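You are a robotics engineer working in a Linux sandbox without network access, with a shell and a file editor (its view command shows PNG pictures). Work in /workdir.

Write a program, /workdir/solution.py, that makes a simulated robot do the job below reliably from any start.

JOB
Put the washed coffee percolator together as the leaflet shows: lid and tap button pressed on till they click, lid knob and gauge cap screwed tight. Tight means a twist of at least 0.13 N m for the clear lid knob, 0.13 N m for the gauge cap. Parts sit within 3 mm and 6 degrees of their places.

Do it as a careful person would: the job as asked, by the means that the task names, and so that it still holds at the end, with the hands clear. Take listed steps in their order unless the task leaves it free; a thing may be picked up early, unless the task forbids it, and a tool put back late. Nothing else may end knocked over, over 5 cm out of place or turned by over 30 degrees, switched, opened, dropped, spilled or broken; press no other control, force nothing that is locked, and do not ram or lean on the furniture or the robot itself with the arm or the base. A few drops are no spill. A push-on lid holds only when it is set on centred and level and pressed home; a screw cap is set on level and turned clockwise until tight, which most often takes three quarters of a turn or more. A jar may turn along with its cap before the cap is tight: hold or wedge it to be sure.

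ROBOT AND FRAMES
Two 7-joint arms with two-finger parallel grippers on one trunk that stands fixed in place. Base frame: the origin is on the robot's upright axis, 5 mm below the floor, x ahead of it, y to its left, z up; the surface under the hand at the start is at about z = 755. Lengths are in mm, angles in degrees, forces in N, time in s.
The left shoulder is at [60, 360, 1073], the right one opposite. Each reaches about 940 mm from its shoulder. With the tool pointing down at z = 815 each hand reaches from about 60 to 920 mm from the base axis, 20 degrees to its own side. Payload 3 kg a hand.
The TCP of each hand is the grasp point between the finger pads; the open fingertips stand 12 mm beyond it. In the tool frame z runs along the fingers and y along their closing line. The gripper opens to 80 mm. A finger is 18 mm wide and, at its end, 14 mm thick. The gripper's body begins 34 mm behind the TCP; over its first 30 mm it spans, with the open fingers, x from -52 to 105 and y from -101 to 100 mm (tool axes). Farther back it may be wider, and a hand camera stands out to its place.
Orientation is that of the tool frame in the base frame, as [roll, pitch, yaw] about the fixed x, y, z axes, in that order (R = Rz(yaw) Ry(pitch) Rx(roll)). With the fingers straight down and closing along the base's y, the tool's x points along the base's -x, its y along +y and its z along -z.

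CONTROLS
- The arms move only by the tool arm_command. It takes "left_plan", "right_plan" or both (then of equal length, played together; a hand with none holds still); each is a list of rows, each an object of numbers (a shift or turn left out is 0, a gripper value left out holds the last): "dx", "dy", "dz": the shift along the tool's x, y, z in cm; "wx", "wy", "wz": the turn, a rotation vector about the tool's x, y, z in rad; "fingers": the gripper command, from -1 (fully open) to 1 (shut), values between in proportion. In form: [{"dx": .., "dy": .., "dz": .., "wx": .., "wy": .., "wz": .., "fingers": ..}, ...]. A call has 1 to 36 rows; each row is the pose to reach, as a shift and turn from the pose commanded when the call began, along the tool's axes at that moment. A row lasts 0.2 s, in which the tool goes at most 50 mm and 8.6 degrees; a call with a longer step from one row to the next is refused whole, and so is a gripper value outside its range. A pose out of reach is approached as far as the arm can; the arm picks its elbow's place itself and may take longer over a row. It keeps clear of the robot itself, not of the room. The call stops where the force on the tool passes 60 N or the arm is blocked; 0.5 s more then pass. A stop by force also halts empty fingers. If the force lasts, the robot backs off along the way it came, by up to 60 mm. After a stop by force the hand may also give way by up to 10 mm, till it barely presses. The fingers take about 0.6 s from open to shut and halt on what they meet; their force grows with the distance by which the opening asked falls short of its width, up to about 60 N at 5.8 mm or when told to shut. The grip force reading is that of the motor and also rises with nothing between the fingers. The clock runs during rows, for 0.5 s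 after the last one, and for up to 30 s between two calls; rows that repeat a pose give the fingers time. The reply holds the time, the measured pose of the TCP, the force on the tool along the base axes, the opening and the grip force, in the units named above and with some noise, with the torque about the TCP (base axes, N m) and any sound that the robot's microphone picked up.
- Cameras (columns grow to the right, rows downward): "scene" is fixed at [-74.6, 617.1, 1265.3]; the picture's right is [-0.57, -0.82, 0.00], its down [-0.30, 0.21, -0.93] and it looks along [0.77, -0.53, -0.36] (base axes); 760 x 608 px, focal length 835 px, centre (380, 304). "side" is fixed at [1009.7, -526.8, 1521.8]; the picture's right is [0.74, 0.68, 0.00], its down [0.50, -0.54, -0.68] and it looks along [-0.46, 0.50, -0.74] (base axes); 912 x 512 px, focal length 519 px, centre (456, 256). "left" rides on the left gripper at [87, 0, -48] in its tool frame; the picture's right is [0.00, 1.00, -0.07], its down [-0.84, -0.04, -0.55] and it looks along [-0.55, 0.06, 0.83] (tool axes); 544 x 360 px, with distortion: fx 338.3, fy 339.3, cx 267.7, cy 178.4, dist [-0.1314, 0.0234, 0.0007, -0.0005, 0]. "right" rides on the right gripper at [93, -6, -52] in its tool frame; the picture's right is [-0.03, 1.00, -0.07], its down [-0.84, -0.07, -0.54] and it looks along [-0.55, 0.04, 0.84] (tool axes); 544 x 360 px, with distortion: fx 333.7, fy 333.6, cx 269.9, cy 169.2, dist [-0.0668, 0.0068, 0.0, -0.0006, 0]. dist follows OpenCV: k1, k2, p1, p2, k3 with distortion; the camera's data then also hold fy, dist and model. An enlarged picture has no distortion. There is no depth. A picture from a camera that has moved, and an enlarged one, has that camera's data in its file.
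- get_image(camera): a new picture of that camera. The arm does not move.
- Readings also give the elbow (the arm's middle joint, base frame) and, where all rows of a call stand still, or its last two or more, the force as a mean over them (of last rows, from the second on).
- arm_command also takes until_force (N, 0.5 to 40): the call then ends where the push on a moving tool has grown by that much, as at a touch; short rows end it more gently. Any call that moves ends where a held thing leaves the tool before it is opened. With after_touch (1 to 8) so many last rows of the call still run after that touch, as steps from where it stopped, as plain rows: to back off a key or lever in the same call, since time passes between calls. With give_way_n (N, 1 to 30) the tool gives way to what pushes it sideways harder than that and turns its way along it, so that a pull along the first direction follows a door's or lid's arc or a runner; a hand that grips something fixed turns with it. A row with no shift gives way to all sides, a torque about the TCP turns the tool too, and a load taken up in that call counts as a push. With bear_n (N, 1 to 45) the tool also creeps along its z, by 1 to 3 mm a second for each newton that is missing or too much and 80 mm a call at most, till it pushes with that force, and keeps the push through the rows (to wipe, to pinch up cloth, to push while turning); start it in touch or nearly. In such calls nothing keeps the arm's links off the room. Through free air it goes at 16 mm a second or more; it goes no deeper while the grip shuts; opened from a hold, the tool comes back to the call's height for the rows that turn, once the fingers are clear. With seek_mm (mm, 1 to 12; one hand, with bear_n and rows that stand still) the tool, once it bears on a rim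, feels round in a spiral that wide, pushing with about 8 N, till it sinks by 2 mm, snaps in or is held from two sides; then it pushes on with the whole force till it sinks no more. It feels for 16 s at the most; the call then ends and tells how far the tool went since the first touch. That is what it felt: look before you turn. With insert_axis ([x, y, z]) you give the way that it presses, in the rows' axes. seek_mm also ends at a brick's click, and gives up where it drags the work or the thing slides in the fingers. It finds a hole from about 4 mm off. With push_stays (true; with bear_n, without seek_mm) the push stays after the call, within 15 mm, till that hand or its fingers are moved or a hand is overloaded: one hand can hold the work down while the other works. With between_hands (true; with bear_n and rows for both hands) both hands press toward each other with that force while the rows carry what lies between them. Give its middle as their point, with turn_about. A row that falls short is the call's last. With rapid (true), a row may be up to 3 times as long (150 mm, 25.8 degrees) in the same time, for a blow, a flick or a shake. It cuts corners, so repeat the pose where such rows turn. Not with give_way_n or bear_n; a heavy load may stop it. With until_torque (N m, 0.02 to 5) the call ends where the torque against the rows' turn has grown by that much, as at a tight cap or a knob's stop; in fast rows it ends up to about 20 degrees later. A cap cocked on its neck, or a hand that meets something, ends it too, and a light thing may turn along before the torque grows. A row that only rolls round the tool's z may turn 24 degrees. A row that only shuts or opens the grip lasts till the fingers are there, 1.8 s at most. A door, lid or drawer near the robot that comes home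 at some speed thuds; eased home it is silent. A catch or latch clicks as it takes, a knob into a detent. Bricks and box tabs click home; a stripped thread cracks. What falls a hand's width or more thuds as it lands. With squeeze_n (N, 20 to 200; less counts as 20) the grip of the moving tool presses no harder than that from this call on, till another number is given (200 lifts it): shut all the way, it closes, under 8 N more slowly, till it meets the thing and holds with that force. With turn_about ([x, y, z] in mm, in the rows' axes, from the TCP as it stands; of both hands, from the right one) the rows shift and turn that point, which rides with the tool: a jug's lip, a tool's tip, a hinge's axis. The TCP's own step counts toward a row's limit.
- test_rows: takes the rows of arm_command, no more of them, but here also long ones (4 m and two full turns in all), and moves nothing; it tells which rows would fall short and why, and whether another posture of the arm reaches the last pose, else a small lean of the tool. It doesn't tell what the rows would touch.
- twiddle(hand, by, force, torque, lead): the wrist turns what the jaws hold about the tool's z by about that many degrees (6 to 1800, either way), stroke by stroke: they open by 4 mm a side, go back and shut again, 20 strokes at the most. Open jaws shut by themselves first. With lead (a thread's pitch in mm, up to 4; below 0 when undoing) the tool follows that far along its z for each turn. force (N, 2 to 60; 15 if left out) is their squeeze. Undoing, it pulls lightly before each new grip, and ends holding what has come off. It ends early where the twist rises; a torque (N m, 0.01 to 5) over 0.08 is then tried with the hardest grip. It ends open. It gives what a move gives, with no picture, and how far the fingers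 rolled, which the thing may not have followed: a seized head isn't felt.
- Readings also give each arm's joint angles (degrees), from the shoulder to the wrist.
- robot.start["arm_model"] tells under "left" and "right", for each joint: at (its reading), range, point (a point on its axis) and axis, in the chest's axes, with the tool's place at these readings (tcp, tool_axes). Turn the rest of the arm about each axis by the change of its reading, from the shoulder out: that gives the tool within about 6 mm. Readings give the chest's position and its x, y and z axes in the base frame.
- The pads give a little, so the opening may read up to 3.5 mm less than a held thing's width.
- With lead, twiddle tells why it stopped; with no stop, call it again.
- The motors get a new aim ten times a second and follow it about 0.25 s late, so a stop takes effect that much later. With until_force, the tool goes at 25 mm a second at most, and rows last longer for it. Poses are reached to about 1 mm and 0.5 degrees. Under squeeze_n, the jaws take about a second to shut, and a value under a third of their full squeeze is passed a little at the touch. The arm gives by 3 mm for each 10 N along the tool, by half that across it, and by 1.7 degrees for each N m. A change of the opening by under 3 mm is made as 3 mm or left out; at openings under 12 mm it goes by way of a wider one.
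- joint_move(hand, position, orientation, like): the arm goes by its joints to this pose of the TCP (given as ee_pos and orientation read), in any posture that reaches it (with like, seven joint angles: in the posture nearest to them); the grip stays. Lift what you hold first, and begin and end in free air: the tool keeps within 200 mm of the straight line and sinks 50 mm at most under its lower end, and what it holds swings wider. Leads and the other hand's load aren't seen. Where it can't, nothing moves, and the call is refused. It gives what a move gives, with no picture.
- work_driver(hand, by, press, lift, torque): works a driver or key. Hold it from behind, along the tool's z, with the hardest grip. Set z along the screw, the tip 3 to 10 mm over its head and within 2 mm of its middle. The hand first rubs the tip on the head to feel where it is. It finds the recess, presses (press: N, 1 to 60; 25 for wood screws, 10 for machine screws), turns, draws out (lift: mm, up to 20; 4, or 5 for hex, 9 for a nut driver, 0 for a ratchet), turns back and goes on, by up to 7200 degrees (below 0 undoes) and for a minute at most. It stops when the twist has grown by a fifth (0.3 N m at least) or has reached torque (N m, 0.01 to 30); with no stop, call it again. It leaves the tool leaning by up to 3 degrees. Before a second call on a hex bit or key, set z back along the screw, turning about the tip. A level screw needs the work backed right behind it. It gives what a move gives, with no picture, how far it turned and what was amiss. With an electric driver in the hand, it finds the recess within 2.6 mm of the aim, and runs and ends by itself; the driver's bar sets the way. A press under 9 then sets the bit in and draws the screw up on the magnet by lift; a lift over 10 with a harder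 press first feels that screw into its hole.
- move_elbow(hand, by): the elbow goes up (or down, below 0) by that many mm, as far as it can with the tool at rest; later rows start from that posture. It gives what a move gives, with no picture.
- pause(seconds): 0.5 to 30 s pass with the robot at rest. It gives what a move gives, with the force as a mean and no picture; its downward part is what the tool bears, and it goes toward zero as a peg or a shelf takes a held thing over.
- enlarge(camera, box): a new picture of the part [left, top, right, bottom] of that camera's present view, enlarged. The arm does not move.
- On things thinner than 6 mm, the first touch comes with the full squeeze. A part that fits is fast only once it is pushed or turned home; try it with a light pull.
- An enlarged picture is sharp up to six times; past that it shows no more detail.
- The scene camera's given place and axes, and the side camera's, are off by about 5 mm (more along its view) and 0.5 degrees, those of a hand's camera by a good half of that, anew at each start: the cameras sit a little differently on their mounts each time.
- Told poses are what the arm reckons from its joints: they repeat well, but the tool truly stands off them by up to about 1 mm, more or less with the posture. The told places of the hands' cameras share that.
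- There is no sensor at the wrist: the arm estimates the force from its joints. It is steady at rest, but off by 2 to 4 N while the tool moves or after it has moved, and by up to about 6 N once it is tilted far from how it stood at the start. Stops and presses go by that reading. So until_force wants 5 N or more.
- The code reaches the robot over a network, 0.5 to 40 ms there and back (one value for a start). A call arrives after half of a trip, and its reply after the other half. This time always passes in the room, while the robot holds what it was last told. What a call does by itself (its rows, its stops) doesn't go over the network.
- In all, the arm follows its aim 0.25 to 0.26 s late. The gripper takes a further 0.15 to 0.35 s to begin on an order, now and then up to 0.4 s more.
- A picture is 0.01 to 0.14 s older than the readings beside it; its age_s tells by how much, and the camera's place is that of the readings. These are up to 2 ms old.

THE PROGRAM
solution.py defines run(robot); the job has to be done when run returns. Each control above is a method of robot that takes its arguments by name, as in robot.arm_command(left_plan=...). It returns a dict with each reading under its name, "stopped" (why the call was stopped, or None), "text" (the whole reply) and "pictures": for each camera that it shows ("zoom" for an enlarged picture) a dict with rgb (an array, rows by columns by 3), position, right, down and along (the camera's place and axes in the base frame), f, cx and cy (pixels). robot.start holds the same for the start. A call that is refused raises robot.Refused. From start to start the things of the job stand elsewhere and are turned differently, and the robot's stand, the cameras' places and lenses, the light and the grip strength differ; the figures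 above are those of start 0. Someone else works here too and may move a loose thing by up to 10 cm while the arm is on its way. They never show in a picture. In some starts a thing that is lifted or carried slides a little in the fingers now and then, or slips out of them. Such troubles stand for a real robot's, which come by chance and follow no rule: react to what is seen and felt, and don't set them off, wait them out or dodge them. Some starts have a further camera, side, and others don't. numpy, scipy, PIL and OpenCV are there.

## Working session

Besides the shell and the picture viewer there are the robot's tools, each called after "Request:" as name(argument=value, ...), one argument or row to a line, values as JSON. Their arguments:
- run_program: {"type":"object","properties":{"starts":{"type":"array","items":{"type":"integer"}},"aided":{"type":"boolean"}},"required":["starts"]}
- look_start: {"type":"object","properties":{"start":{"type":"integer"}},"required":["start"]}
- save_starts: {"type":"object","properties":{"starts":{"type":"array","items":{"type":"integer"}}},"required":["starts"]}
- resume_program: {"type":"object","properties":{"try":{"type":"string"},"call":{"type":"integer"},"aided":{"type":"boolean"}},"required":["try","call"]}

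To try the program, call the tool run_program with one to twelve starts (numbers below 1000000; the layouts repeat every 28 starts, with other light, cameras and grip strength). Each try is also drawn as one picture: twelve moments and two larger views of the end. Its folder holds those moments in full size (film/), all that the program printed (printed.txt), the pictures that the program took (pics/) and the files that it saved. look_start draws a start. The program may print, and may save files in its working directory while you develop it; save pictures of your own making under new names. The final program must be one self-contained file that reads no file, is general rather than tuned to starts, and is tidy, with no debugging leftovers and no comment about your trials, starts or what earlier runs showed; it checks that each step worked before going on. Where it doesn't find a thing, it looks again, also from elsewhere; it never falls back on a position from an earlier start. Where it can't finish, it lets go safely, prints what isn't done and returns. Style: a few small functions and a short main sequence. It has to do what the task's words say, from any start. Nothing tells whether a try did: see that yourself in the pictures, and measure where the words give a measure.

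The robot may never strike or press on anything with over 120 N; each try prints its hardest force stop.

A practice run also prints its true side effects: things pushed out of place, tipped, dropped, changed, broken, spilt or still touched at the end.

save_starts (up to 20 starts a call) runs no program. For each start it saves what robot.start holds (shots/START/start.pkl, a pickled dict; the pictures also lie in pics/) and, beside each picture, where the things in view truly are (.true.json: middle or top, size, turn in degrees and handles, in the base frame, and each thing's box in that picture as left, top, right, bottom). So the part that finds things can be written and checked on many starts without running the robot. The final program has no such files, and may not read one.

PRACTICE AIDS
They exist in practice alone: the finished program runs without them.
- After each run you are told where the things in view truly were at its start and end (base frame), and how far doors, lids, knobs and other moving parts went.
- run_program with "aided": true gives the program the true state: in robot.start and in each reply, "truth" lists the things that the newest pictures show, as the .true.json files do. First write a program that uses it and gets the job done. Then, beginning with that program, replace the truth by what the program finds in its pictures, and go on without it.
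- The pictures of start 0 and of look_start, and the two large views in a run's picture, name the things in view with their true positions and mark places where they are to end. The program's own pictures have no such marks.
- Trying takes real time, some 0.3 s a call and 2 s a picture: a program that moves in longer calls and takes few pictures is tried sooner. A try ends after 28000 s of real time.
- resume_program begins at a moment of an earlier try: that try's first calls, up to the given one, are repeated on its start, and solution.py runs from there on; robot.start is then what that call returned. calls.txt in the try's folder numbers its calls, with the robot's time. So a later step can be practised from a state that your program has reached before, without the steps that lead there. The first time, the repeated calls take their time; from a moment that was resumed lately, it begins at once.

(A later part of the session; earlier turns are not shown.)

Request:
run_program(
  starts=[239,230,241,211,183,174,202,184,191,132],
  aided=true,
)

```text
start 239: the program ran to its end; ended at 1379 s after 810 calls; force stops 0; side effects: none; picture: runs/061_start239/film.png
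truly, at the start (base frame, mm): coffee percolator middle [547.0, 140.0, 856.0], turned -96.0 degrees; pump stem middle [479.0, 276.0, 772.0], turned -109.0 degrees; basket spring middle [432.0, 194.0, 761.0], turned -174.0 degrees; brass collar middle [676.0, 369.0, 762.0], turned -62.0 degrees; coffee basket middle [530.0, 331.0, 778.0], turned -45.0 degrees; spreader plate middle [590.0, 452.0, 765.0], turned -20.0 degrees; gauge tube middle [568.0, -208.0, 822.0], turned 132.0 degrees; percolator lid middle [670.0, -82.0, 773.0], turned -99.0 degrees; clear lid knob middle [558.0, -59.0, 771.0], turned -12.0 degrees; gauge cap middle [500.0, -181.0, 770.0], turned 145.0 degrees; tap button middle [477.0, -98.0, 767.0], turned -32.0 degrees; coffee percolator leaflet middle [822.0, 158.0, 1038.0], turned -85.0 degrees; green parts tray middle [540.0, 399.0, 759.0], turned -89.0 degrees; green parts tray middle [621.0, -115.0, 763.0], turned -75.0 degrees
truly, at the end (base frame, mm): coffee percolator middle [548.0, 133.0, 856.0], turned -91.0 degrees; pump stem middle [574.0, 132.0, 877.0], turned -73.0 degrees; basket spring middle [575.0, 132.0, 876.0], turned 53.0 degrees; brass collar middle [575.0, 132.0, 890.0], turned 130.0 degrees; coffee basket middle [575.0, 132.0, 917.0], turned -60.0 degrees; spreader plate middle [574.0, 132.0, 947.0], turned -41.0 degrees; gauge tube middle [500.0, 68.0, 878.0], turned 130.0 degrees; percolator lid middle [573.0, 132.0, 970.0], turned -176.0 degrees; clear lid knob middle [573.0, 132.0, 993.0], turned -123.0 degrees; gauge cap middle [500.0, 68.0, 936.0], turned 3.0 degrees; tap button middle [460.0, 135.0, 837.0], turned 123.0 degrees
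truly, parts that move: mash mill crank turns from 0 (shut) to 360 (open) degrees: -0 at the start, -0 to -0 on the way, -0 at the end; cheese grater crank turns from 0 (shut) to 360 (open) degrees: -0 at the start, -0 to -0 on the way, -0 at the end
Trouble: the pump stem is stuck fast in the tray's rim
Trouble: the right hand fell short
The percolator is put together.
t 1378.6 calls 810 cpu 450

start 230: the program ran to its end; ended at 1196 s after 736 calls; force stops 0; side effects: none; picture: runs/061_start230/film.png
truly, at the start (base frame, mm): coffee percolator middle [723.0, 96.0, 855.0], turned -69.0 degrees; pump stem middle [720.0, 401.0, 776.0], turned 118.0 degrees; basket spring middle [806.0, 254.0, 768.0], turned 84.0 degrees; brass collar middle [603.0, 291.0, 764.0], turned 93.0 degrees; coffee basket middle [686.0, 288.0, 780.0], turned -83.0 degrees; spreader plate middle [725.0, 424.0, 771.0], turned 17.0 degrees; gauge tube middle [720.0, -219.0, 822.0], turned 3.0 degrees; percolator lid middle [827.0, -161.0, 775.0], turned -3.0 degrees; clear lid knob middle [728.0, -100.0, 773.0], turned -19.0 degrees; gauge cap middle [655.0, -212.0, 772.0], turned -58.0 degrees; tap button middle [645.0, -127.0, 770.0], turned -169.0 degrees; green parts tray middle [689.0, 341.0, 761.0], turned -83.0 degrees
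truly, at the end (base frame, mm): coffee percolator middle [742.0, 23.0, 855.0], turned -78.0 degrees; pump stem middle [765.0, 28.0, 875.0], turned 162.0 degrees; basket spring middle [765.0, 28.0, 874.0], turned 9.0 degrees; brass collar middle [765.0, 28.0, 887.0], turned 59.0 degrees; coffee basket middle [765.0, 28.0, 913.0], turned -85.0 degrees; spreader plate middle [765.0, 27.0, 941.0], turned 51.0 degrees; gauge tube middle [711.0, -48.0, 876.0], turned 23.0 degrees; percolator lid middle [766.0, 28.0, 963.0], turned -41.0 degrees; clear lid knob middle [766.0, 28.0, 986.0], turned -106.0 degrees; gauge cap middle [711.0, -48.0, 932.0], turned 162.0 degrees; tap button middle [660.0, 5.0, 836.0], turned -138.0 degrees; coffee percolator leaflet middle [966.0, 122.0, 1041.0], turned -83.0 degrees; green parts tray middle [689.0, 343.0, 761.0], turned -83.0 degrees
truly, parts that move: mash mill crank turns from 0 (shut) to 360 (open) degrees: -0 at the start, -0 to -0 on the way, -0 at the end; cheese grater crank turns from 0 (shut) to 360 (open) degrees: -0 at the start, -0 to -0 on the way, -0 at the end
Trouble: the pump stem is not where it was seen
Trouble: the tap button is not where it was seen
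The percolator is put together.
t 1195.8 calls 736 cpu 486

start 241: the program ran to its end; ended at 1017 s after 617 calls; force stops 0; side effects: none; picture: runs/061_start241/film.png
truly, at the start (base frame, mm): coffee percolator middle [467.0, -12.0, 849.0], turned -77.0 degrees; pump stem middle [418.0, -375.0, 830.0], turned 160.0 degrees; basket spring middle [353.0, -82.0, 753.0], turned -174.0 degrees; brass collar middle [398.0, -245.0, 754.0], turned 174.0 degrees; coffee basket middle [529.0, -221.0, 770.0], turned 122.0 degrees; spreader plate middle [547.0, -338.0, 758.0], turned -24.0 degrees; gauge tube middle [542.0, 306.0, 815.0], turned -75.0 degrees; percolator lid middle [397.0, 232.0, 765.0], turned 24.0 degrees; clear lid knob middle [517.0, 178.0, 763.0], turned 42.0 degrees; gauge cap middle [603.0, 298.0, 762.0], turned -26.0 degrees; tap button middle [593.0, 228.0, 760.0], turned -102.0 degrees; coffee percolator leaflet middle [730.0, 2.0, 1030.0], turned -83.0 degrees; mash mill crank middle [901.0, 113.0, 1059.0], turned to -0.0 degrees (shut 0.0, open 360.0); green parts tray middle [477.0, 240.0, 756.0], turned 100.0 degrees; green parts tray middle [540.0, -267.0, 751.0], turned 94.0 degrees; cheese grater crank middle [951.0, -254.0, 1052.0], turned to -0.0 degrees (shut 0.0, open 360.0)
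truly, at the end (base frame, mm): coffee percolator middle [467.0, -11.0, 849.0], turned -86.0 degrees; pump stem middle [492.0, -10.0, 870.0], turned -166.0 degrees; basket spring middle [492.0, -10.0, 869.0], turned -115.0 degrees; brass collar middle [492.0, -10.0, 883.0], turned -67.0 degrees; coffee basket middle [492.0, -10.0, 910.0], turned 141.0 degrees; spreader plate middle [492.0, -10.0, 940.0], turned -66.0 degrees; gauge tube middle [425.0, -81.0, 871.0], turned -115.0 degrees; percolator lid middle [493.0, -10.0, 963.0], turned 79.0 degrees; clear lid knob middle [493.0, -10.0, 987.0], turned 115.0 degrees; gauge cap middle [425.0, -81.0, 930.0], turned -151.0 degrees; tap button middle [379.0, -17.0, 829.0], turned -3.0 degrees; green parts tray middle [477.0, 240.0, 756.0], turned 100.0 degrees
truly, parts that move: mash mill crank turns from 0 (shut) to 360 (open) degrees: -0 at the start, -0 to -0 on the way, -0 at the end; cheese grater crank turns from 0 (shut) to 360 (open) degrees: -0 at the start, -0 to -0 on the way, -0 at the end
The percolator is put together.
t 1016.6 calls 617 cpu 98

start 211: the program ran to its end; ended at 1039 s after 657 calls; force stops 0; side effects: none; picture: runs/061_start211/film.png
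truly, at the start (base frame, mm): coffee percolator middle [547.0, 140.0, 856.0], turned -96.0 degrees; pump stem middle [469.0, 313.0, 801.0], turned -91.0 degrees; basket spring middle [431.0, 194.0, 761.0], turned -174.0 degrees; brass collar middle [676.0, 369.0, 762.0], turned -61.0 degrees; coffee basket middle [526.0, 331.0, 778.0], turned -45.0 degrees; spreader plate middle [590.0, 452.0, 765.0], turned -20.0 degrees; gauge tube middle [568.0, -207.0, 822.0], turned 132.0 degrees; percolator lid middle [670.0, -82.0, 773.0], turned -99.0 degrees; clear lid knob middle [558.0, -59.0, 771.0], turned -12.0 degrees; gauge cap middle [500.0, -181.0, 770.0], turned 145.0 degrees; tap button middle [477.0, -98.0, 767.0], turned -32.0 degrees; green parts tray middle [540.0, 400.0, 759.0], turned -89.0 degrees; green parts tray middle [621.0, -115.0, 763.0], turned -75.0 degrees; coffee percolator leaflet middle [822.0, 159.0, 1038.0], turned -85.0 degrees
truly, at the end (base frame, mm): coffee percolator middle [648.0, 119.0, 856.0], turned -85.0 degrees; pump stem middle [673.0, 121.0, 877.0], turned -164.0 degrees; basket spring middle [672.0, 122.0, 876.0], turned -97.0 degrees; brass collar middle [672.0, 121.0, 890.0], turned -134.0 degrees; coffee basket middle [672.0, 121.0, 917.0], turned -37.0 degrees; spreader plate middle [672.0, 121.0, 947.0], turned -22.0 degrees; gauge tube middle [608.0, 49.0, 878.0], turned 132.0 degrees; percolator lid middle [674.0, 121.0, 970.0], turned -95.0 degrees; clear lid knob middle [674.0, 121.0, 993.0], turned -72.0 degrees; gauge cap middle [607.0, 49.0, 936.0], turned 11.0 degrees; tap button middle [561.0, 111.0, 837.0], turned 135.0 degrees; green parts tray middle [540.0, 400.0, 759.0], turned -89.0 degrees; coffee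 percolator leaflet middle [853.0, 158.0, 1038.0], turned -87.0 degrees
truly, parts that move: mash mill crank turns from 0 (shut) to 360 (open) degrees: -0 at the start, -0 to -0 on the way, -0 at the end; cheese grater crank turns from 0 (shut) to 360 (open) degrees: -0 at the start, -0 to -0 on the way, -0 at the end
The percolator is put together.
t 1039.5 calls 657 cpu 212

start 183: the program ran to its end; ended at 1054 s after 612 calls; force stops 3, the hardest at 87 N; side effects: none; picture: runs/061_start183/film.png
truly, at the start (base frame, mm): coffee percolator middle [547.0, 140.0, 856.0], turned -96.0 degrees; pump stem middle [478.0, 276.0, 772.0], turned -109.0 degrees; basket spring middle [431.0, 194.0, 761.0], turned -174.0 degrees; brass collar middle [676.0, 369.0, 762.0], turned -61.0 degrees; coffee basket middle [527.0, 331.0, 778.0], turned -45.0 degrees; spreader plate middle [590.0, 452.0, 765.0], turned -20.0 degrees; gauge tube middle [568.0, -207.0, 822.0], turned 132.0 degrees; percolator lid middle [670.0, -82.0, 773.0], turned -99.0 degrees; clear lid knob middle [558.0, -59.0, 771.0], turned -12.0 degrees; gauge cap middle [500.0, -181.0, 770.0], turned 145.0 degrees; tap button middle [477.0, -98.0, 767.0], turned -32.0 degrees; green parts tray middle [621.0, -115.0, 763.0], turned -75.0 degrees; coffee percolator leaflet middle [822.0, 159.0, 1038.0], turned -85.0 degrees; green parts tray middle [540.0, 400.0, 759.0], turned -89.0 degrees
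truly, at the end (base frame, mm): coffee percolator middle [508.0, 37.0, 862.0], turned -78.0 degrees; pump stem middle [529.0, 53.0, 883.0], turned -93.0 degrees; basket spring middle [529.0, 53.0, 882.0], turned 144.0 degrees; brass collar middle [527.0, 57.0, 896.0], turned -105.0 degrees; coffee basket middle [525.0, 63.0, 921.0], turned -7.0 degrees; spreader plate middle [524.0, 68.0, 951.0], turned -19.0 degrees; gauge tube middle [568.0, -207.0, 822.0], turned 132.0 degrees; percolator lid middle [528.0, 60.0, 976.0], turned -9.0 degrees; clear lid knob middle [527.0, 64.0, 1001.0], turned 130.0 degrees; gauge cap middle [500.0, -181.0, 770.0], turned 145.0 degrees; tap button middle [477.0, -98.0, 767.0], turned -32.0 degrees
truly, parts that move: mash mill crank turns from 0 (shut) to 360 (open) degrees: -0 at the start, -0 to -0 on the way, -0 at the end
Trouble: stopped in row 7 (left hand): the held thing left the tool; the commanded pose is now the measured one
Trouble: the fingers missed the pump stem
Trouble: stopped in row 2 (left hand): the force on the tool passed its limit at 87 N (the readings are from after the stop); the commanded pose is now the measured one
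Trouble: the fingers lost their hold
Trouble: the pot does not show well
Trouble: the pot does not show well
Trouble: the pot does not show well
Trouble: the pot does not show well
too many attempts
t 1054.3 calls 612 cpu 590

start 174: the program ran to its end; ended at 197 s after 124 calls; force stops 0; side effects: none; picture: runs/061_start174/film.png
truly, at the start (base frame, mm): coffee percolator middle [723.0, 96.0, 855.0], turned -69.0 degrees; pump stem middle [719.0, 400.0, 775.0], turned 128.0 degrees; basket spring middle [807.0, 254.0, 768.0], turned 84.0 degrees; brass collar middle [603.0, 291.0, 764.0], turned 93.0 degrees; coffee basket middle [686.0, 287.0, 780.0], turned -83.0 degrees; spreader plate middle [725.0, 424.0, 771.0], turned 17.0 degrees; gauge tube middle [720.0, -219.0, 822.0], turned 3.0 degrees; percolator lid middle [827.0, -161.0, 775.0], turned -3.0 degrees; clear lid knob middle [728.0, -100.0, 773.0], turned -19.0 degrees; gauge cap middle [655.0, -212.0, 772.0], turned -58.0 degrees; tap button middle [645.0, -127.0, 770.0], turned -169.0 degrees; green parts tray middle [689.0, 341.0, 761.0], turned -83.0 degrees; green parts tray middle [776.0, -166.0, 766.0], turned -86.0 degrees; coffee percolator leaflet middle [966.0, 122.0, 1041.0], turned -83.0 degrees
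truly, at the end (base frame, mm): coffee percolator middle [723.0, 96.0, 855.0], turned -69.0 degrees; pump stem middle [717.0, 398.0, 771.0], turned 125.0 degrees; basket spring middle [807.0, 256.0, 768.0], turned 84.0 degrees; brass collar middle [603.0, 293.0, 764.0], turned 93.0 degrees; coffee basket middle [686.0, 289.0, 780.0], turned -83.0 degrees; spreader plate middle [724.0, 422.0, 768.0], turned 18.0 degrees; gauge tube middle [720.0, -219.0, 822.0], turned 3.0 degrees; percolator lid middle [827.0, -161.0, 775.0], turned -3.0 degrees; clear lid knob middle [728.0, -100.0, 773.0], turned -19.0 degrees; gauge cap middle [655.0, -212.0, 772.0], turned -58.0 degrees; tap button middle [645.0, -127.0, 770.0], turned -169.0 degrees; green parts tray middle [689.0, 343.0, 761.0], turned -83.0 degrees
truly, parts that move: mash mill crank turns from 0 (shut) to 360 (open) degrees: -0 at the start, -0 to -0 on the way, -0 at the end; cheese grater crank turns from 0 (shut) to 360 (open) degrees: -0 at the start, -0 to -0 on the way, -0 at the end
Trouble: the fingers missed the pump stem
Trouble: the pump stem is stuck fast in the tray's rim
Not done: pump stem, basket spring, brass collar, coffee basket, spreader plate, lid, lid knob, gauge tube, gauge cap, tap button
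t 197.0 calls 124 cpu 322

start 202: the program ran to its end; ended at 350 s after 212 calls; force stops 0; side effects: none; picture: runs/061_start202/film.png
truly, at the start (base frame, mm): coffee percolator middle [723.0, 96.0, 855.0], turned -69.0 degrees; pump stem middle [732.0, 458.0, 771.0], turned 87.0 degrees; basket spring middle [807.0, 254.0, 768.0], turned 84.0 degrees; brass collar middle [604.0, 292.0, 764.0], turned 93.0 degrees; coffee basket middle [687.0, 288.0, 780.0], turned -83.0 degrees; spreader plate middle [725.0, 425.0, 771.0], turned 17.0 degrees; gauge tube middle [720.0, -219.0, 822.0], turned 3.0 degrees; percolator lid middle [827.0, -161.0, 775.0], turned -3.0 degrees; clear lid knob middle [728.0, -100.0, 773.0], turned -19.0 degrees; gauge cap middle [655.0, -212.0, 772.0], turned -58.0 degrees; tap button middle [645.0, -127.0, 770.0], turned -169.0 degrees; green parts tray middle [776.0, -166.0, 766.0], turned -86.0 degrees; green parts tray middle [689.0, 342.0, 761.0], turned -83.0 degrees
truly, at the end (base frame, mm): coffee percolator middle [723.0, 96.0, 855.0], turned -69.0 degrees; pump stem middle [732.0, 458.0, 771.0], turned 87.0 degrees; basket spring middle [807.0, 254.0, 768.0], turned 84.0 degrees; brass collar middle [604.0, 292.0, 764.0], turned 93.0 degrees; coffee basket middle [687.0, 288.0, 780.0], turned -83.0 degrees; spreader plate middle [725.0, 425.0, 771.0], turned 17.0 degrees; gauge tube middle [720.0, -219.0, 822.0], turned 3.0 degrees; percolator lid middle [827.0, -161.0, 775.0], turned -3.0 degrees; clear lid knob middle [728.0, -100.0, 773.0], turned -19.0 degrees; gauge cap middle [655.0, -212.0, 772.0], turned -58.0 degrees; tap button middle [645.0, -127.0, 770.0], turned -169.0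 degrees
truly, parts that move: mash mill crank turns from 0 (shut) to 360 (open) degrees: -0 at the start, -0 to -0 on the way, -0 at the end; cheese grater crank turns from 0 (shut) to 360 (open) degrees: -0 at the start, -0 to -0 on the way, -0 at the end
Trouble: the fingers missed the pump stem
Trouble: the pump stem is not to be seen
Trouble: the fingers missed the pump stem
Trouble: the pump stem is not to be seen
Trouble: the fingers missed the pump stem
too many attempts
t 350.2 calls 212 cpu 724

start 184: the program ran to its end; ended at 195 s after 122 calls; force stops 0; side effects: none; picture: runs/061_start184/film.png
truly, at the start (base frame, mm): coffee percolator middle [613.0, 97.0, 849.0], turned -81.0 degrees; pump stem middle [660.0, 453.0, 763.0], turned 63.0 degrees; basket spring middle [538.0, 281.0, 759.0], turned 89.0 degrees; brass collar middle [614.0, 457.0, 754.0], turned 33.0 degrees; coffee basket middle [693.0, 307.0, 771.0], turned -127.0 degrees; spreader plate middle [699.0, 415.0, 758.0], turned 99.0 degrees; gauge tube middle [538.0, -275.0, 816.0], turned 9.0 degrees; percolator lid middle [690.0, -212.0, 766.0], turned -75.0 degrees; clear lid knob middle [580.0, -147.0, 764.0], turned 32.0 degrees; gauge cap middle [484.0, -213.0, 763.0], turned -80.0 degrees; tap button middle [496.0, -134.0, 760.0], turned -165.0 degrees; green parts tray middle [699.0, 359.0, 752.0], turned -96.0 degrees; coffee percolator leaflet middle [873.0, 56.0, 1031.0], turned -93.0 degrees; green parts tray middle [616.0, -204.0, 756.0], turned -103.0 degrees
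truly, at the end (base frame, mm): coffee percolator middle [613.0, 97.0, 849.0], turned -81.0 degrees; pump stem middle [664.0, 460.0, 763.0], turned 74.0 degrees; basket spring middle [540.0, 285.0, 759.0], turned 90.0 degrees; brass collar middle [614.0, 461.0, 754.0], turned 34.0 degrees; coffee basket middle [695.0, 311.0, 771.0], turned -127.0 degrees; spreader plate middle [699.0, 419.0, 758.0], turned 98.0 degrees; gauge tube middle [538.0, -275.0, 816.0], turned 9.0 degrees; percolator lid middle [690.0, -212.0, 766.0], turned -75.0 degrees; clear lid knob middle [580.0, -147.0, 764.0], turned 32.0 degrees; gauge cap middle [484.0, -213.0, 763.0], turned -80.0 degrees; tap button middle [496.0, -134.0, 760.0], turned -165.0 degrees
truly, parts that move: mash mill crank turns from 0 (shut) to 360 (open) degrees: -0 at the start, -0 to -0 on the way, -0 at the end; cheese grater crank turns from 0 (shut) to 360 (open) degrees: -0 at the start, -0 to -0 on the way, -0 at the end
Trouble: something is in the way of the pump stem
Trouble: the spreader plate is stuck fast in the tray's rim
Not done: pump stem, basket spring, brass collar, coffee basket, spreader plate, lid, lid knob, gauge tube, gauge cap, tap button
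t 195.4 calls 122 cpu 327

start 191: the program ran to its end; ended at 1105 s after 677 calls; force stops 0; side effects: none; picture: runs/061_start191/film.png
truly, at the start (base frame, mm): coffee percolator middle [589.0, 154.0, 859.0], turned -88.0 degrees; pump stem middle [694.0, -201.0, 840.0], turned 84.0 degrees; basket spring middle [743.0, -42.0, 771.0], turned -18.0 degrees; brass collar middle [591.0, -99.0, 766.0], turned 81.0 degrees; coffee basket middle [671.0, -96.0, 782.0], turned 62.0 degrees; spreader plate middle [543.0, -169.0, 770.0], turned -113.0 degrees; gauge tube middle [649.0, 491.0, 826.0], turned 145.0 degrees; percolator lid middle [527.0, 389.0, 777.0], turned -64.0 degrees; clear lid knob middle [623.0, 362.0, 776.0], turned -39.0 degrees; gauge cap middle [677.0, 464.0, 775.0], turned 139.0 degrees; tap button middle [712.0, 375.0, 772.0], turned 9.0 degrees; green parts tray middle [656.0, -131.0, 763.0], turned 92.0 degrees; green parts tray middle [586.0, 416.0, 768.0], turned 98.0 degrees; coffee percolator leaflet middle [859.0, 186.0, 1043.0], turned -84.0 degrees
truly, at the end (base frame, mm): coffee percolator middle [583.0, 200.0, 859.0], turned -90.0 degrees; pump stem middle [607.0, 200.0, 879.0], turned 111.0 degrees; basket spring middle [606.0, 200.0, 878.0], turned -67.0 degrees; brass collar middle [606.0, 199.0, 892.0], turned 14.0 degrees; coffee basket middle [606.0, 199.0, 918.0], turned 73.0 degrees; spreader plate middle [607.0, 200.0, 947.0], turned -83.0 degrees; gauge tube middle [538.0, 135.0, 880.0], turned 38.0 degrees; percolator lid middle [607.0, 200.0, 970.0], turned -93.0 degrees; clear lid knob middle [607.0, 200.0, 993.0], turned -98.0 degrees; gauge cap middle [537.0, 135.0, 937.0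], turned 1.0 degrees; tap button middle [497.0, 200.0, 840.0], turned 84.0 degrees
The percolator is put together.
t 1105.3 calls 677 cpu 144

start 132: the program ran to its end; ended at 1289 s after 771 calls; force stops 0; side effects: none; picture: runs/061_start132/film.png
truly, at the start (base frame, mm): coffee percolator middle [579.0, -131.0, 864.0], turned -109.0 degrees; pump stem middle [586.0, 204.0, 845.0], turned 170.0 degrees; basket spring middle [719.0, -142.0, 767.0], turned 117.0 degrees; brass collar middle [548.0, 145.0, 767.0], turned 156.0 degrees; coffee basket middle [672.0, 92.0, 784.0], turned -138.0 degrees; spreader plate middle [673.0, 225.0, 771.0], turned 76.0 degrees; gauge tube middle [499.0, -460.0, 830.0], turned 20.0 degrees; percolator lid middle [669.0, -415.0, 779.0], turned -47.0 degrees; clear lid knob middle [559.0, -346.0, 777.0], turned 86.0 degrees; gauge cap middle [461.0, -424.0, 776.0], turned 49.0 degrees; tap button middle [481.0, -307.0, 773.0], turned -120.0 degrees; green parts tray middle [601.0, -406.0, 769.0], turned -107.0 degrees
truly, at the end (base frame, mm): coffee percolator middle [563.0, -147.0, 864.0], turned -105.0 degrees; pump stem middle [589.0, -154.0, 886.0], turned 155.0 degrees; basket spring middle [589.0, -155.0, 885.0], turned -176.0 degrees; brass collar middle [588.0, -154.0, 900.0], turned 49.0 degrees; coffee basket middle [588.0, -154.0, 927.0], turned 134.0 degrees; spreader plate middle [588.0, -154.0, 958.0], turned 123.0 degrees; gauge tube middle [499.0, -201.0, 887.0], turned 43.0 degrees; percolator lid middle [588.0, -153.0, 981.0], turned -63.0 degrees; clear lid knob middle [588.0, -153.0, 1005.0], turned -128.0 degrees; gauge cap middle [499.0, -200.0, 947.0], turned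 -140.0 degrees; tap button middle [476.0, -124.0, 844.0], turned 87.0 degrees
truly, parts that move: mash mill crank turns from 0 (shut) to 360 (open) degrees: -0 at the start, -0 to -0 on the way, -0 at the end; cheese grater crank turns from 0 (shut) to 360 (open) degrees: -0 at the start, -0 to -0 on the way, -0 at the end
Trouble: the place for the basket spring does not show
Trouble: something is in the way of the tap button
The percolator is put together.
t 1288.9 calls 771 cpu 278
```

```bash
cd /workdir; ls src dev; wc -l src/*; cat src/g_work.py
```

```text
dev:
cal.pkl
cal0.py
dbg.py
dbg2.py
e1.py
e2.py
e3.py
e4.py
e5.py
e6.py
e7.py
e8.py
e9.py
fk.py
fv.py
gv.py
ins.py
leaf.py
lf.py
lg.sh
lib0.py
lift2.py
lift3.py
lifts.py
ll.sh
lr.py
m.png
m0.png
m1.png
mem.py
mk.sh
mont.py
mount24.pkl
off.py
plan0.py
prof.py
prof2.py
res.py
rs.sh
sa.py
sp.py
src_v0
st.py
state11.py
sub.py
sv.py
sv2.py
t1.py
t10.py
t11.py
t12.py
t13.py
t2.py
t3.py
t4.py
t5.py
t6.py
t7.py
t8.py
t9.py
tab.py
truth.py
vis0.py
w1.py
w2.py
w3.py
w4.py
where.py

src:
a_geo.py
b_shapes.py
c_vis.py
d_hand.py
e_bench.py
f_plan.py
g_work.py
  174 src/a_geo.py
   53 src/b_shapes.py
  179 src/c_vis.py
  171 src/d_hand.py
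  260 src/e_bench.py
  197 src/f_plan.py
  424 src/g_work.py
 1458 total


# ------------------------------------------------------------------ handling

def close_up(hand, shape, pose):
    return hand.look(apply(pose, shape.middle), 20 + max(35, shape.radius, norm(pose[:2, 2]) * shape.height / 2))


def see_part(bench, views, part, pose, ground):
    """Where exactly a part rests. If it shows in each view but not in the very same place, the last view counts."""
    spread = 3 if tilt(pose) < 45 else 5
    seen, found = fit_resting(views, part.shape, pose, spread, ground)
    if found.mean() < .33 or found[-1] < .28:
        for view in views:
            seen, found = fit_resting([view], part.shape, pose, spread, ground)
            bench.confirm(found[0] > .45 or not view.shown(apply(pose, part.shape.cloud)),
                          apply(pose, part.shape.middle), f"the {part.name} is not where it was seen")
    return seen


def take_hold(bench, hand, way, part, pose, ground):
    """Come down on a part, looking for it on the way, and grip it. In a tight place the fingers open less.

    Returns the load and the view from just above it.
    """
    room = clearance(hand, way[0], CENTRE[None], bench.surroundings(but=part.shape), part.width)[0]
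    hand.open(part.width * bench.scale + np.clip(room, 6, PLAY))
    bench.enter(hand, way)
    climb, views = (way[2] - way[1])[:3, 3], []
    for height in 130, 0:
        hand.move(shifted(way[1], climb * min(1, height / climb[2])), step=CAREFUL)
        views.append(close_up(hand, part.shape, pose))
    seen = see_part(bench, views, part, pose, ground)
    hand.mask_fingers(views[-1])
    tool = seen @ inv(pose) @ way[0]
    hand.move(shifted(tool, (HOVER - 3) * UP))
    bench.snags.append(apply(tool, 7 * UP + np.outer([-1, 1], (hand.width / 2 + 7) * Y)))
    hand.reach(tool, part.name, 9 if part.shape is SPRING else 4)
    bench.snags.clear()
    hand.shut(45 if tilt(pose) < 45 else 60)
    bench.confirm(-5.5 < hand.width - part.width * bench.scale < 1.2,
                  apply(pose, part.shape.middle), f"the fingers missed the {part.name}")
    held = inv(hand.pose) @ seen
    return Load(part, shifted(held, -held[1, 3] * Y), seen), views[-1]


def see_load(bench, hand):
    """See with both cameras whether the part has slid in the fingers."""
    part, held, _ = hand.load
    views = [close_up(either, part.shape, hand.pose @ held) for either in (hand, bench.other(hand))]
    slid = [*[frame(axes=turn(angle * Y)) @ held for angle in (0, -5, 5, -10, 10)], held @ frame(-14 * UP)]
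    fits = [fit(views, part.shape, hand.pose @ held, [.4, .2, .5, .2, .3], about=hand.pose),
            *[fit(views, part.shape, hand.pose @ start, [2.5, .3, 3, .5, 1.5], about=hand.pose) for start in slid]]
    pose, found = fits[np.argmax([found.mean() + .06 * (k == 0) for k, (_, found) in enumerate(fits)])]
    need(found.max() > .25, f"the {part.name} has shifted in the fingers")
    return hand.load._replace(held=inv(hand.pose) @ pose)


def see_site(bench, hand):
    """How far the held part's place lies off where it was expected. If it is hidden, the other camera must see it."""
    part, held, _ = hand.load
    site = bench.place(part, 0)
    for either in hand, bench.other(hand):
        view = close_up(either, part.mark, site)
        view.cover(apply(hand.pose @ held, part.shape.cloud))
        hand.mask_fingers(view)
        seen, found = fit([view], part.mark, site, [1.5, 1.5, 1])
        if found[0] > .25:
            return (seen - site)[:3, 3] * (either is hand)
    raise Trouble(f"the place for the {part.name} does not show")


def tray_change(before, after):
    """The share of the picture that a tray's green has left or reached between two views from one place."""
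    spots = apply(inv(before.camera), grid(range(-100, 101, 2), range(-70, 71, 2), [130]))
    was, now = before.colours(spots), after.colours(spots)
    return np.mean((abs((now - was) @ GREEN) > .055) & was.any(1) & now.any(1))


def try_lifting(hand, before):
    """Raise the part to where the view before was taken, and put it back if the tray comes up with it."""
    part, held, taken = hand.load
    hand.move(hand.way[1], step=10)
    after = hand.look()
    hand.mask_fingers(after)
    for pose in taken, hand.pose @ held:
        after.cover(apply(pose, part.shape.cloud))
    if tray_change(before, after) > .015:
        hand.feel(taken @ inv(held))
        release(hand)
        raise Stuck(f"the {part.name} is stuck fast in the tray's rim")


def pick(bench, part, planned):
    """Take a loose part and lift it into free air."""
    (risk, hand, way), pose = planned, bench.loose[part.shape]
    need(risk < 25, f"the {part.name} cannot be reached safely")
    hand.load, view = take_hold(bench, hand, way, part, pose, bench.ground(pose[:3, 3]))
    del bench.loose[part.shape]
    hand.move(shifted(hand.pose, 20 * UP), step=10)
    if any(abs(depth(corners, pose[:3, 3])) < part.shape.radius + 15 for corners in bench.trays):
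        try_lifting(hand, view)
    hand.leave()
    return hand


def upright_at(hand, base):
    """The tool pose at which the part in the fingers stands upright on the point base."""
    pose = hand.pose @ hand.load.held
    return frame(base, between(pose[:3, 2], UP)) @ frame(-pose[:3, 3]) @ hand.pose


def release(hand):
    hand.load = None
    if hand.width > .5:
        hand.open(hand.width + 12)
    hand.leave()


def set_down(bench, hand, elsewhere):
    """Put the part in the fingers on a tray. A place that it does not get to is avoided the next time."""
    way = plan_setting_down(bench, hand, hand.load, elsewhere).way
    shape, pose = hand.load.part.shape, way[0] @ hand.load.held
    bench.snags.append(apply(pose, shape.cloud))
    bench.enter(hand, way)
    hand.move(way[1], step=CAREFUL)
    hand.feel(shifted(way[0], -2 * UP))
    bench.snags.pop()
    bench.loose[shape] = pose
    release(hand)


def let_go(bench):
    """Put down what the hands carry, and take them off the work."""
    for hand in bench.in_turn():
        for _ in range(4):
            with suppress(Trouble):
                if hand.load and hand.width > 4:
                    hand.leave()
                    set_down(bench, hand, elsewhere=False)
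        with suppress(Trouble):
            release(hand)
            bench.park(but=bench.other(hand))
        hand.unwind(bench.parked(hand))


def lower(hand, base, limit):
    """Lower the held part onto the point base, with the tool no lower than limit; tells whether it got there.

    After a touch it goes straight on, so that a chamfer can guide it.
    """
    goal = upright_at(hand, base)
    bottom = max(goal[2, 3], limit)
    for _ in range(3):
        hand.feel(shifted(goal, (bottom - goal[2, 3]) * UP))
        if (hand.pose @ hand.load.held)[2, 3] < base[2] + 6:
            return True
        goal = hand.pose
    return False


def insert(bench, hand):
    """Put the part in the fingers on or into the pot."""
    gripped = hand.load
    part, way = gripped.part, plan_insertion(bench, hand, gripped).way
    end = (way[0] @ gripped.held)[:3, 3]
    onlooker, target = bench.other(hand), apply(way[1] @ gripped.held, part.shape.middle)
    bench.enter(hand, way)
    with suppress(Trouble):
        onlooker.move(onlooker.aimed(target, np.clip(165 - target[0] / 6, 60, 90), 42, 400))
    bench.brought, hand.sounds, onlooker.sounds = part, [], []
    for by_sight, nudge in (True, 0), (False, 0), (True, 0), (True, 1.5), (True, -1.5):
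        hand.move(way[1], step=CAREFUL)
        need(hand.width > part.width - 7, f"the {part.name} slipped out")
        hand.load = see_load(bench, hand) if by_sight else gripped
        off = see_site(bench, hand) + nudge * heading(hand.yaw)
        hand.settle(upright_at(hand, bench.place(part, part.mouth + 5)[:3, 3] + off))
        if lower(hand, end + off, way[0][2, 3] - 3):
            return release(hand)
    raise Trouble(f"the {part.name} does not go on")


def carry_pot(bench, angle, shift):
    """Lift the open pot a little by its rim, turn and shift it, and set it down.

    Its far side stays on the table, so that side has to trail.
    """
    path = [shifted(bench.pot @ frame(axes=turn(share * angle * UP)), share * shift) @ inv(bench.pot)
            for share in np.linspace(0, 1, 16)]
    plans = []
    for hand, side, lean in product(bench.hands, (-1, 1), (0, 20)):
        held = inv(frame(apply(bench.pot, 204 * UP) + 66.6 * bench.scale * side * Y, attitude(0, lean))) @ bench.pot
        tools = [(max(strain(hand, step @ tool) for step in path[::5]), tool) for tool in around(bench.pot, held)
                 if (tool - bench.pot)[:3, 3] @ shift >= 45 * norm(shift)]
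        for risk, tool in sorted(tools, key=first)[:4]:
            start, end = (plan(bench, hand, [step @ tool], 24) for step in (path[0], shifted(path[-1], -shift)))
            plans.append((risk + start.risk + end.risk, hand, start.way, end.way))
    _, hand, way, way_back = min(plans, key=first)
    hand.open(24)
    bench.enter(hand, way)
    hand.reach(way[0], "pot's rim")
    hand.shut(60)
    hand.way = [shifted(pose, shift) for pose in way_back]
    hand.move(*[shifted(step @ way[0], 8 * UP) for step in path])
    hand.feel(path[-1] @ way[0])
    bench.pot = path[-1] @ bench.pot
    release(hand)
    check_pot(bench)


def face_pot(bench):
    """Turn the open pot till its tap faces the robot and its handle can be held, and bring it within easy reach."""
    def amiss(shift):
        """By how much the shifted pot stands too far from the shoulders, or its tap juts out over the table."""
        near, far = sorted(norm((bench.pot[:3, 3] + shift - hand.shoulder)[:2]) for hand in bench.hands)
        return max(0, near - 765, far - 835, -bench.inset(apply(bench.pot, AT_TAP) + shift))

    for _ in range(5 * (bench.top is RIM)):
        off = wrap(188 - bearing(bench.pot[:3, 0]))
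        if abs(off) > 32 or off > 6 and plan_handle(bench, bench.hands[0], turned=-8).risk > 4:
            carry_pot(bench, np.clip(off, -85, 85), CENTRE)
        elif amiss(CENTRE) > 10:
            shifts = [shift for shift in pot_shifts(bench) if amiss(shift) < amiss(CENTRE) - 10]
            if shifts:
                carry_pot(bench, 0, min(shifts, key=lambda shift: 20 * amiss(shift) + norm(shift) + abs(shift[1])))


def move_aside(bench, part):
    set_down(bench, pick(bench, part, plan_pick(bench, part, plan_setting_down)), elsewhere=True)


def slide(bench, part, planned, shift):
    """Slide a low part along, with the shut fingers on its top."""
    _, hand, way = planned
    hand.shut(40)
    bench.enter(hand, way)
    hand.move(way[1], step=CAREFUL)
    hand.feel(way[0])
    hand.bear(8, shift)
    bench.loose[part.shape], bench.snags = shifted(bench.loose[part.shape], shift), []
    hand.leave()


def remedies(bench, part, present):
    """Ways to make a part safer to take, by moving it, a neighbour or the pot, each with the risk that remains."""
    pose = bench.loose[part.shape]

    def risk(**changes):
        trial = copy(bench)
        vars(trial).update(changes)
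        return plan_pick(trial, part, plan_insertion if tilt(pose) < 45 else plan_setting_down).risk + 1.5

    if tilt(pose) > 45:
        yield risk(), partial(move_aside, bench, part)
    elif part.shape is COLLAR:
        planned, shift = plan_slide(bench, part)
        there = {**bench.loose, COLLAR: shifted(pose, shift)}
        yield risk(loose=there, snags=[]) + planned.risk / 2, partial(slide, bench, part, planned, shift)
    for other in PARTS:
        if other.shape in bench.loose and 0 < norm((bench.loose[other.shape] - pose)[:3, 3]) < 180:
            rest = {shape: at for shape, at in bench.loose.items() if shape is not other.shape}
            yield (risk(loose=rest) + plan_pick(bench, other, plan_setting_down).risk + 1,
                   partial(move_aside, bench, other))
    for margin, bother in (70, 2.5), (22, 12):
        shifts = np.array(pot_shifts(bench, margin))
        if bench.top is RIM and len(shifts) and bother < present:
            for shift in shifts[peaks(norm((bench.pot - pose)[:3, 3] + shifts, axis=1), shifts, 5, 55)]:
                yield risk(pot=shifted(bench.pot, shift)) + bother, partial(carry_pot, bench, 0, shift)


def fetch(bench, part):
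    """Bring a loose part to its place, making room first where that helps."""
    for rounds_left in range(4, -1, -1):
        planned = plan_pick(bench, part, plan_insertion)
        options = list(remedies(bench, part, planned.risk)) if planned.risk > 4 and rounds_left else []
        if not options or min(map(first, options)) > planned.risk:
            break
        min(options, key=first)[1]()
    insert(bench, pick(bench, part, planned))


# ------------------------------------------------------------------ fastening

TIGHT = .13


def hold_lid(bench, hand):
    """Bear on the lid with shut fingers, from the hand's side, so that it cannot turn with the knob."""
    point = apply(bench.pot, 220 * UP) + 62 * bench.scale * heading(105 * hand.sign)
    way = plan(bench, hand, [frame(point, attitude(-75 * hand.sign, 66))], 0).way
    hand.shut(40)
    bench.enter(hand, way)
    hand.reach(shifted(way[0], 8 * UP), "lid")
    need(hand.feel(shifted(way[0], -8 * UP)), "the lid is not felt in its place")
    hand.bear(30, push_stays=True)


def hold_handle(bench, hand):
    """Hold the pot by the handle on the hand's side, so that it cannot turn or tip."""
    way = plan_handle(bench, hand).way
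    hand.open(74)
    bench.enter(hand, way)
    hand.move(way[1], step=CAREFUL)
    hand.reach(way[0], "pot's handle")
    hand.shut(45)
    need(hand.width > 40, "the fingers missed the pot's handle")


def resists(hand, idle):
    """Turn on in small steps; tells whether their twist rises well over the one asked."""
    twists = []
    while len(twists) < 5 or len(twists) < 8 and sum(twists[-3:]) > 3 * TIGHT:
        hand.twist(4, 5)
        twists.append(hand.torque - idle)
        if sum(twists[-3:]) > 7 * TIGHT:
            return True
    return False


def screw(hand, stroke):
    """Turn what the fingers hold, stroke by stroke, till it is tight."""
    idle, start, width = [hand.torque], hand.yaw, hand.width
    for _ in range(2000 // stroke):
        stopped = hand.twist(hand.yaw - start + stroke, 8, stroke * .007, until_torque=.3)
        hand.open(width + 11)
        idle.append(hand.torque)
        hand.twist(hand.yaw - start, 22)
        idle.append(hand.torque)
        hand.shut(45)
        need(abs(hand.width - width) < 4, "the fingers lost their hold")
        if stopped and resists(hand, np.median(idle)):
            return
    raise Trouble("the thread does not get tight")


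def fasten(bench, part):
    """Press or screw home a part that has been set on, while the other hand steadies the pot."""
    pose, stroke, plans = bench.place(part, part.rest), {KNOB: 90, CAP: 56}.get(part.shape, 0), []
    for hand in bench.hands[part.shape is CAP:]:
        tools = [tool for lean in (0, 23, 34) for tool in grasps(bench, part, pose, lean)]
        if stroke:
            yaw = -105 * hand.sign if part.shape is KNOB else bearing((bench.pot - pose)[:3, 3])
            tools = [frame(tools[0][:3, 3], attitude(yaw + stroke / 2))]
        risk, _, way = plan(bench, hand, tools, part.width + PLAY)
        plans.append((risk + part.site.any() * plan_handle(bench, bench.other(hand)).risk, hand, way))
    _, hand, way = min(plans, key=first)
    helper = bench.other(hand)
    if part.shape is KNOB:
        hold_lid(bench, helper)
    take_hold(bench, hand, way, part, pose, pose[2, 3])
    if part.site.any():
        hold_handle(bench, helper)
    if stroke:
        screw(hand, stroke)
    else:
        hand.bear(45)
    let_go(bench)
    need(stroke or re.search("snap|click", " ".join(hand.sounds + helper.sounds)), f"the {part.name} did not click")


# ------------------------------------------------------------------ the job

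def shows_at(bench, part, height, slack=5):
    """Whether a part is seen in its place at that height, by one hand's camera or else the other's."""
    pose = bench.place(part, height)
    middle = apply(pose, part.shape.middle)
    for hand in sorted(bench.hands, key=lambda hand: norm(hand.at - middle)):
        bench.park(but=hand)
        hand.move(hand.aimed(middle, 30, *((-10, 250) if part.mark is RIM else (5, 450 - height))))
        seen, found = fit([close_up(hand, part.shape, pose)], part.shape, pose, [1, 1, 2])
        if found[0] > (.3 if part.shape is KNOB else .39) and norm(seen[:3, 3] - pose[:3, 3]) < slack:
            return True
    return False


def mount(bench, part, attempt):
    """One attempt at a step of the leaflet."""
    check_pot(bench)
    perhaps_there = bench.brought is part and attempt % 4 < 3
    if not (perhaps_there and any(shows_at(bench, part, height) for height in {part.rest, part.seat})):
        if attempt or part.shape not in bench.loose:
            survey(bench, part)
        need(part.shape in bench.loose, f"the {part.name} is not to be seen")
        face_pot(bench)
        fetch(bench, part)
    if part.fastened:
        check_pot(bench)
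        fasten(bench, part)
        check_pot(bench)
    need(shows_at(bench, part, part.seat, min(3 + attempt, 5)), f"the {part.name} does not show in its place")
    bench.fitted.append(part)
    bench.misses.clear()
    for hand in bench.hands:
        hand.failures = 0


def size_up(bench, _attempt):
    views = find_pot(bench) + calibrate(bench)
    find_front(bench, views)
    find_leaflet(bench, views)
    bench.middle = bench.pot[:3, 3]


def persist(bench, step, *arguments):
    """Do a step, and after trouble let go and try again. Tells whether it worked."""
    for attempt in range(8):
        try:
            step(bench, *arguments, attempt)
            return True
        except (Trouble, ValueError) as trouble:
            print(f"Trouble: {trouble}")
            let_go(bench)
            if attempt and isinstance(trouble, Stuck):
                break
    return False


def run(robot):
    bench = Bench(robot)
    if persist(bench, size_up) and all(persist(bench, mount, part) for part in PARTS):
        print("The percolator is put together.")
    else:
        print("Not done:", ", ".join(part.name for part in PARTS[len(bench.fitted):]))
    let_go(bench)
```

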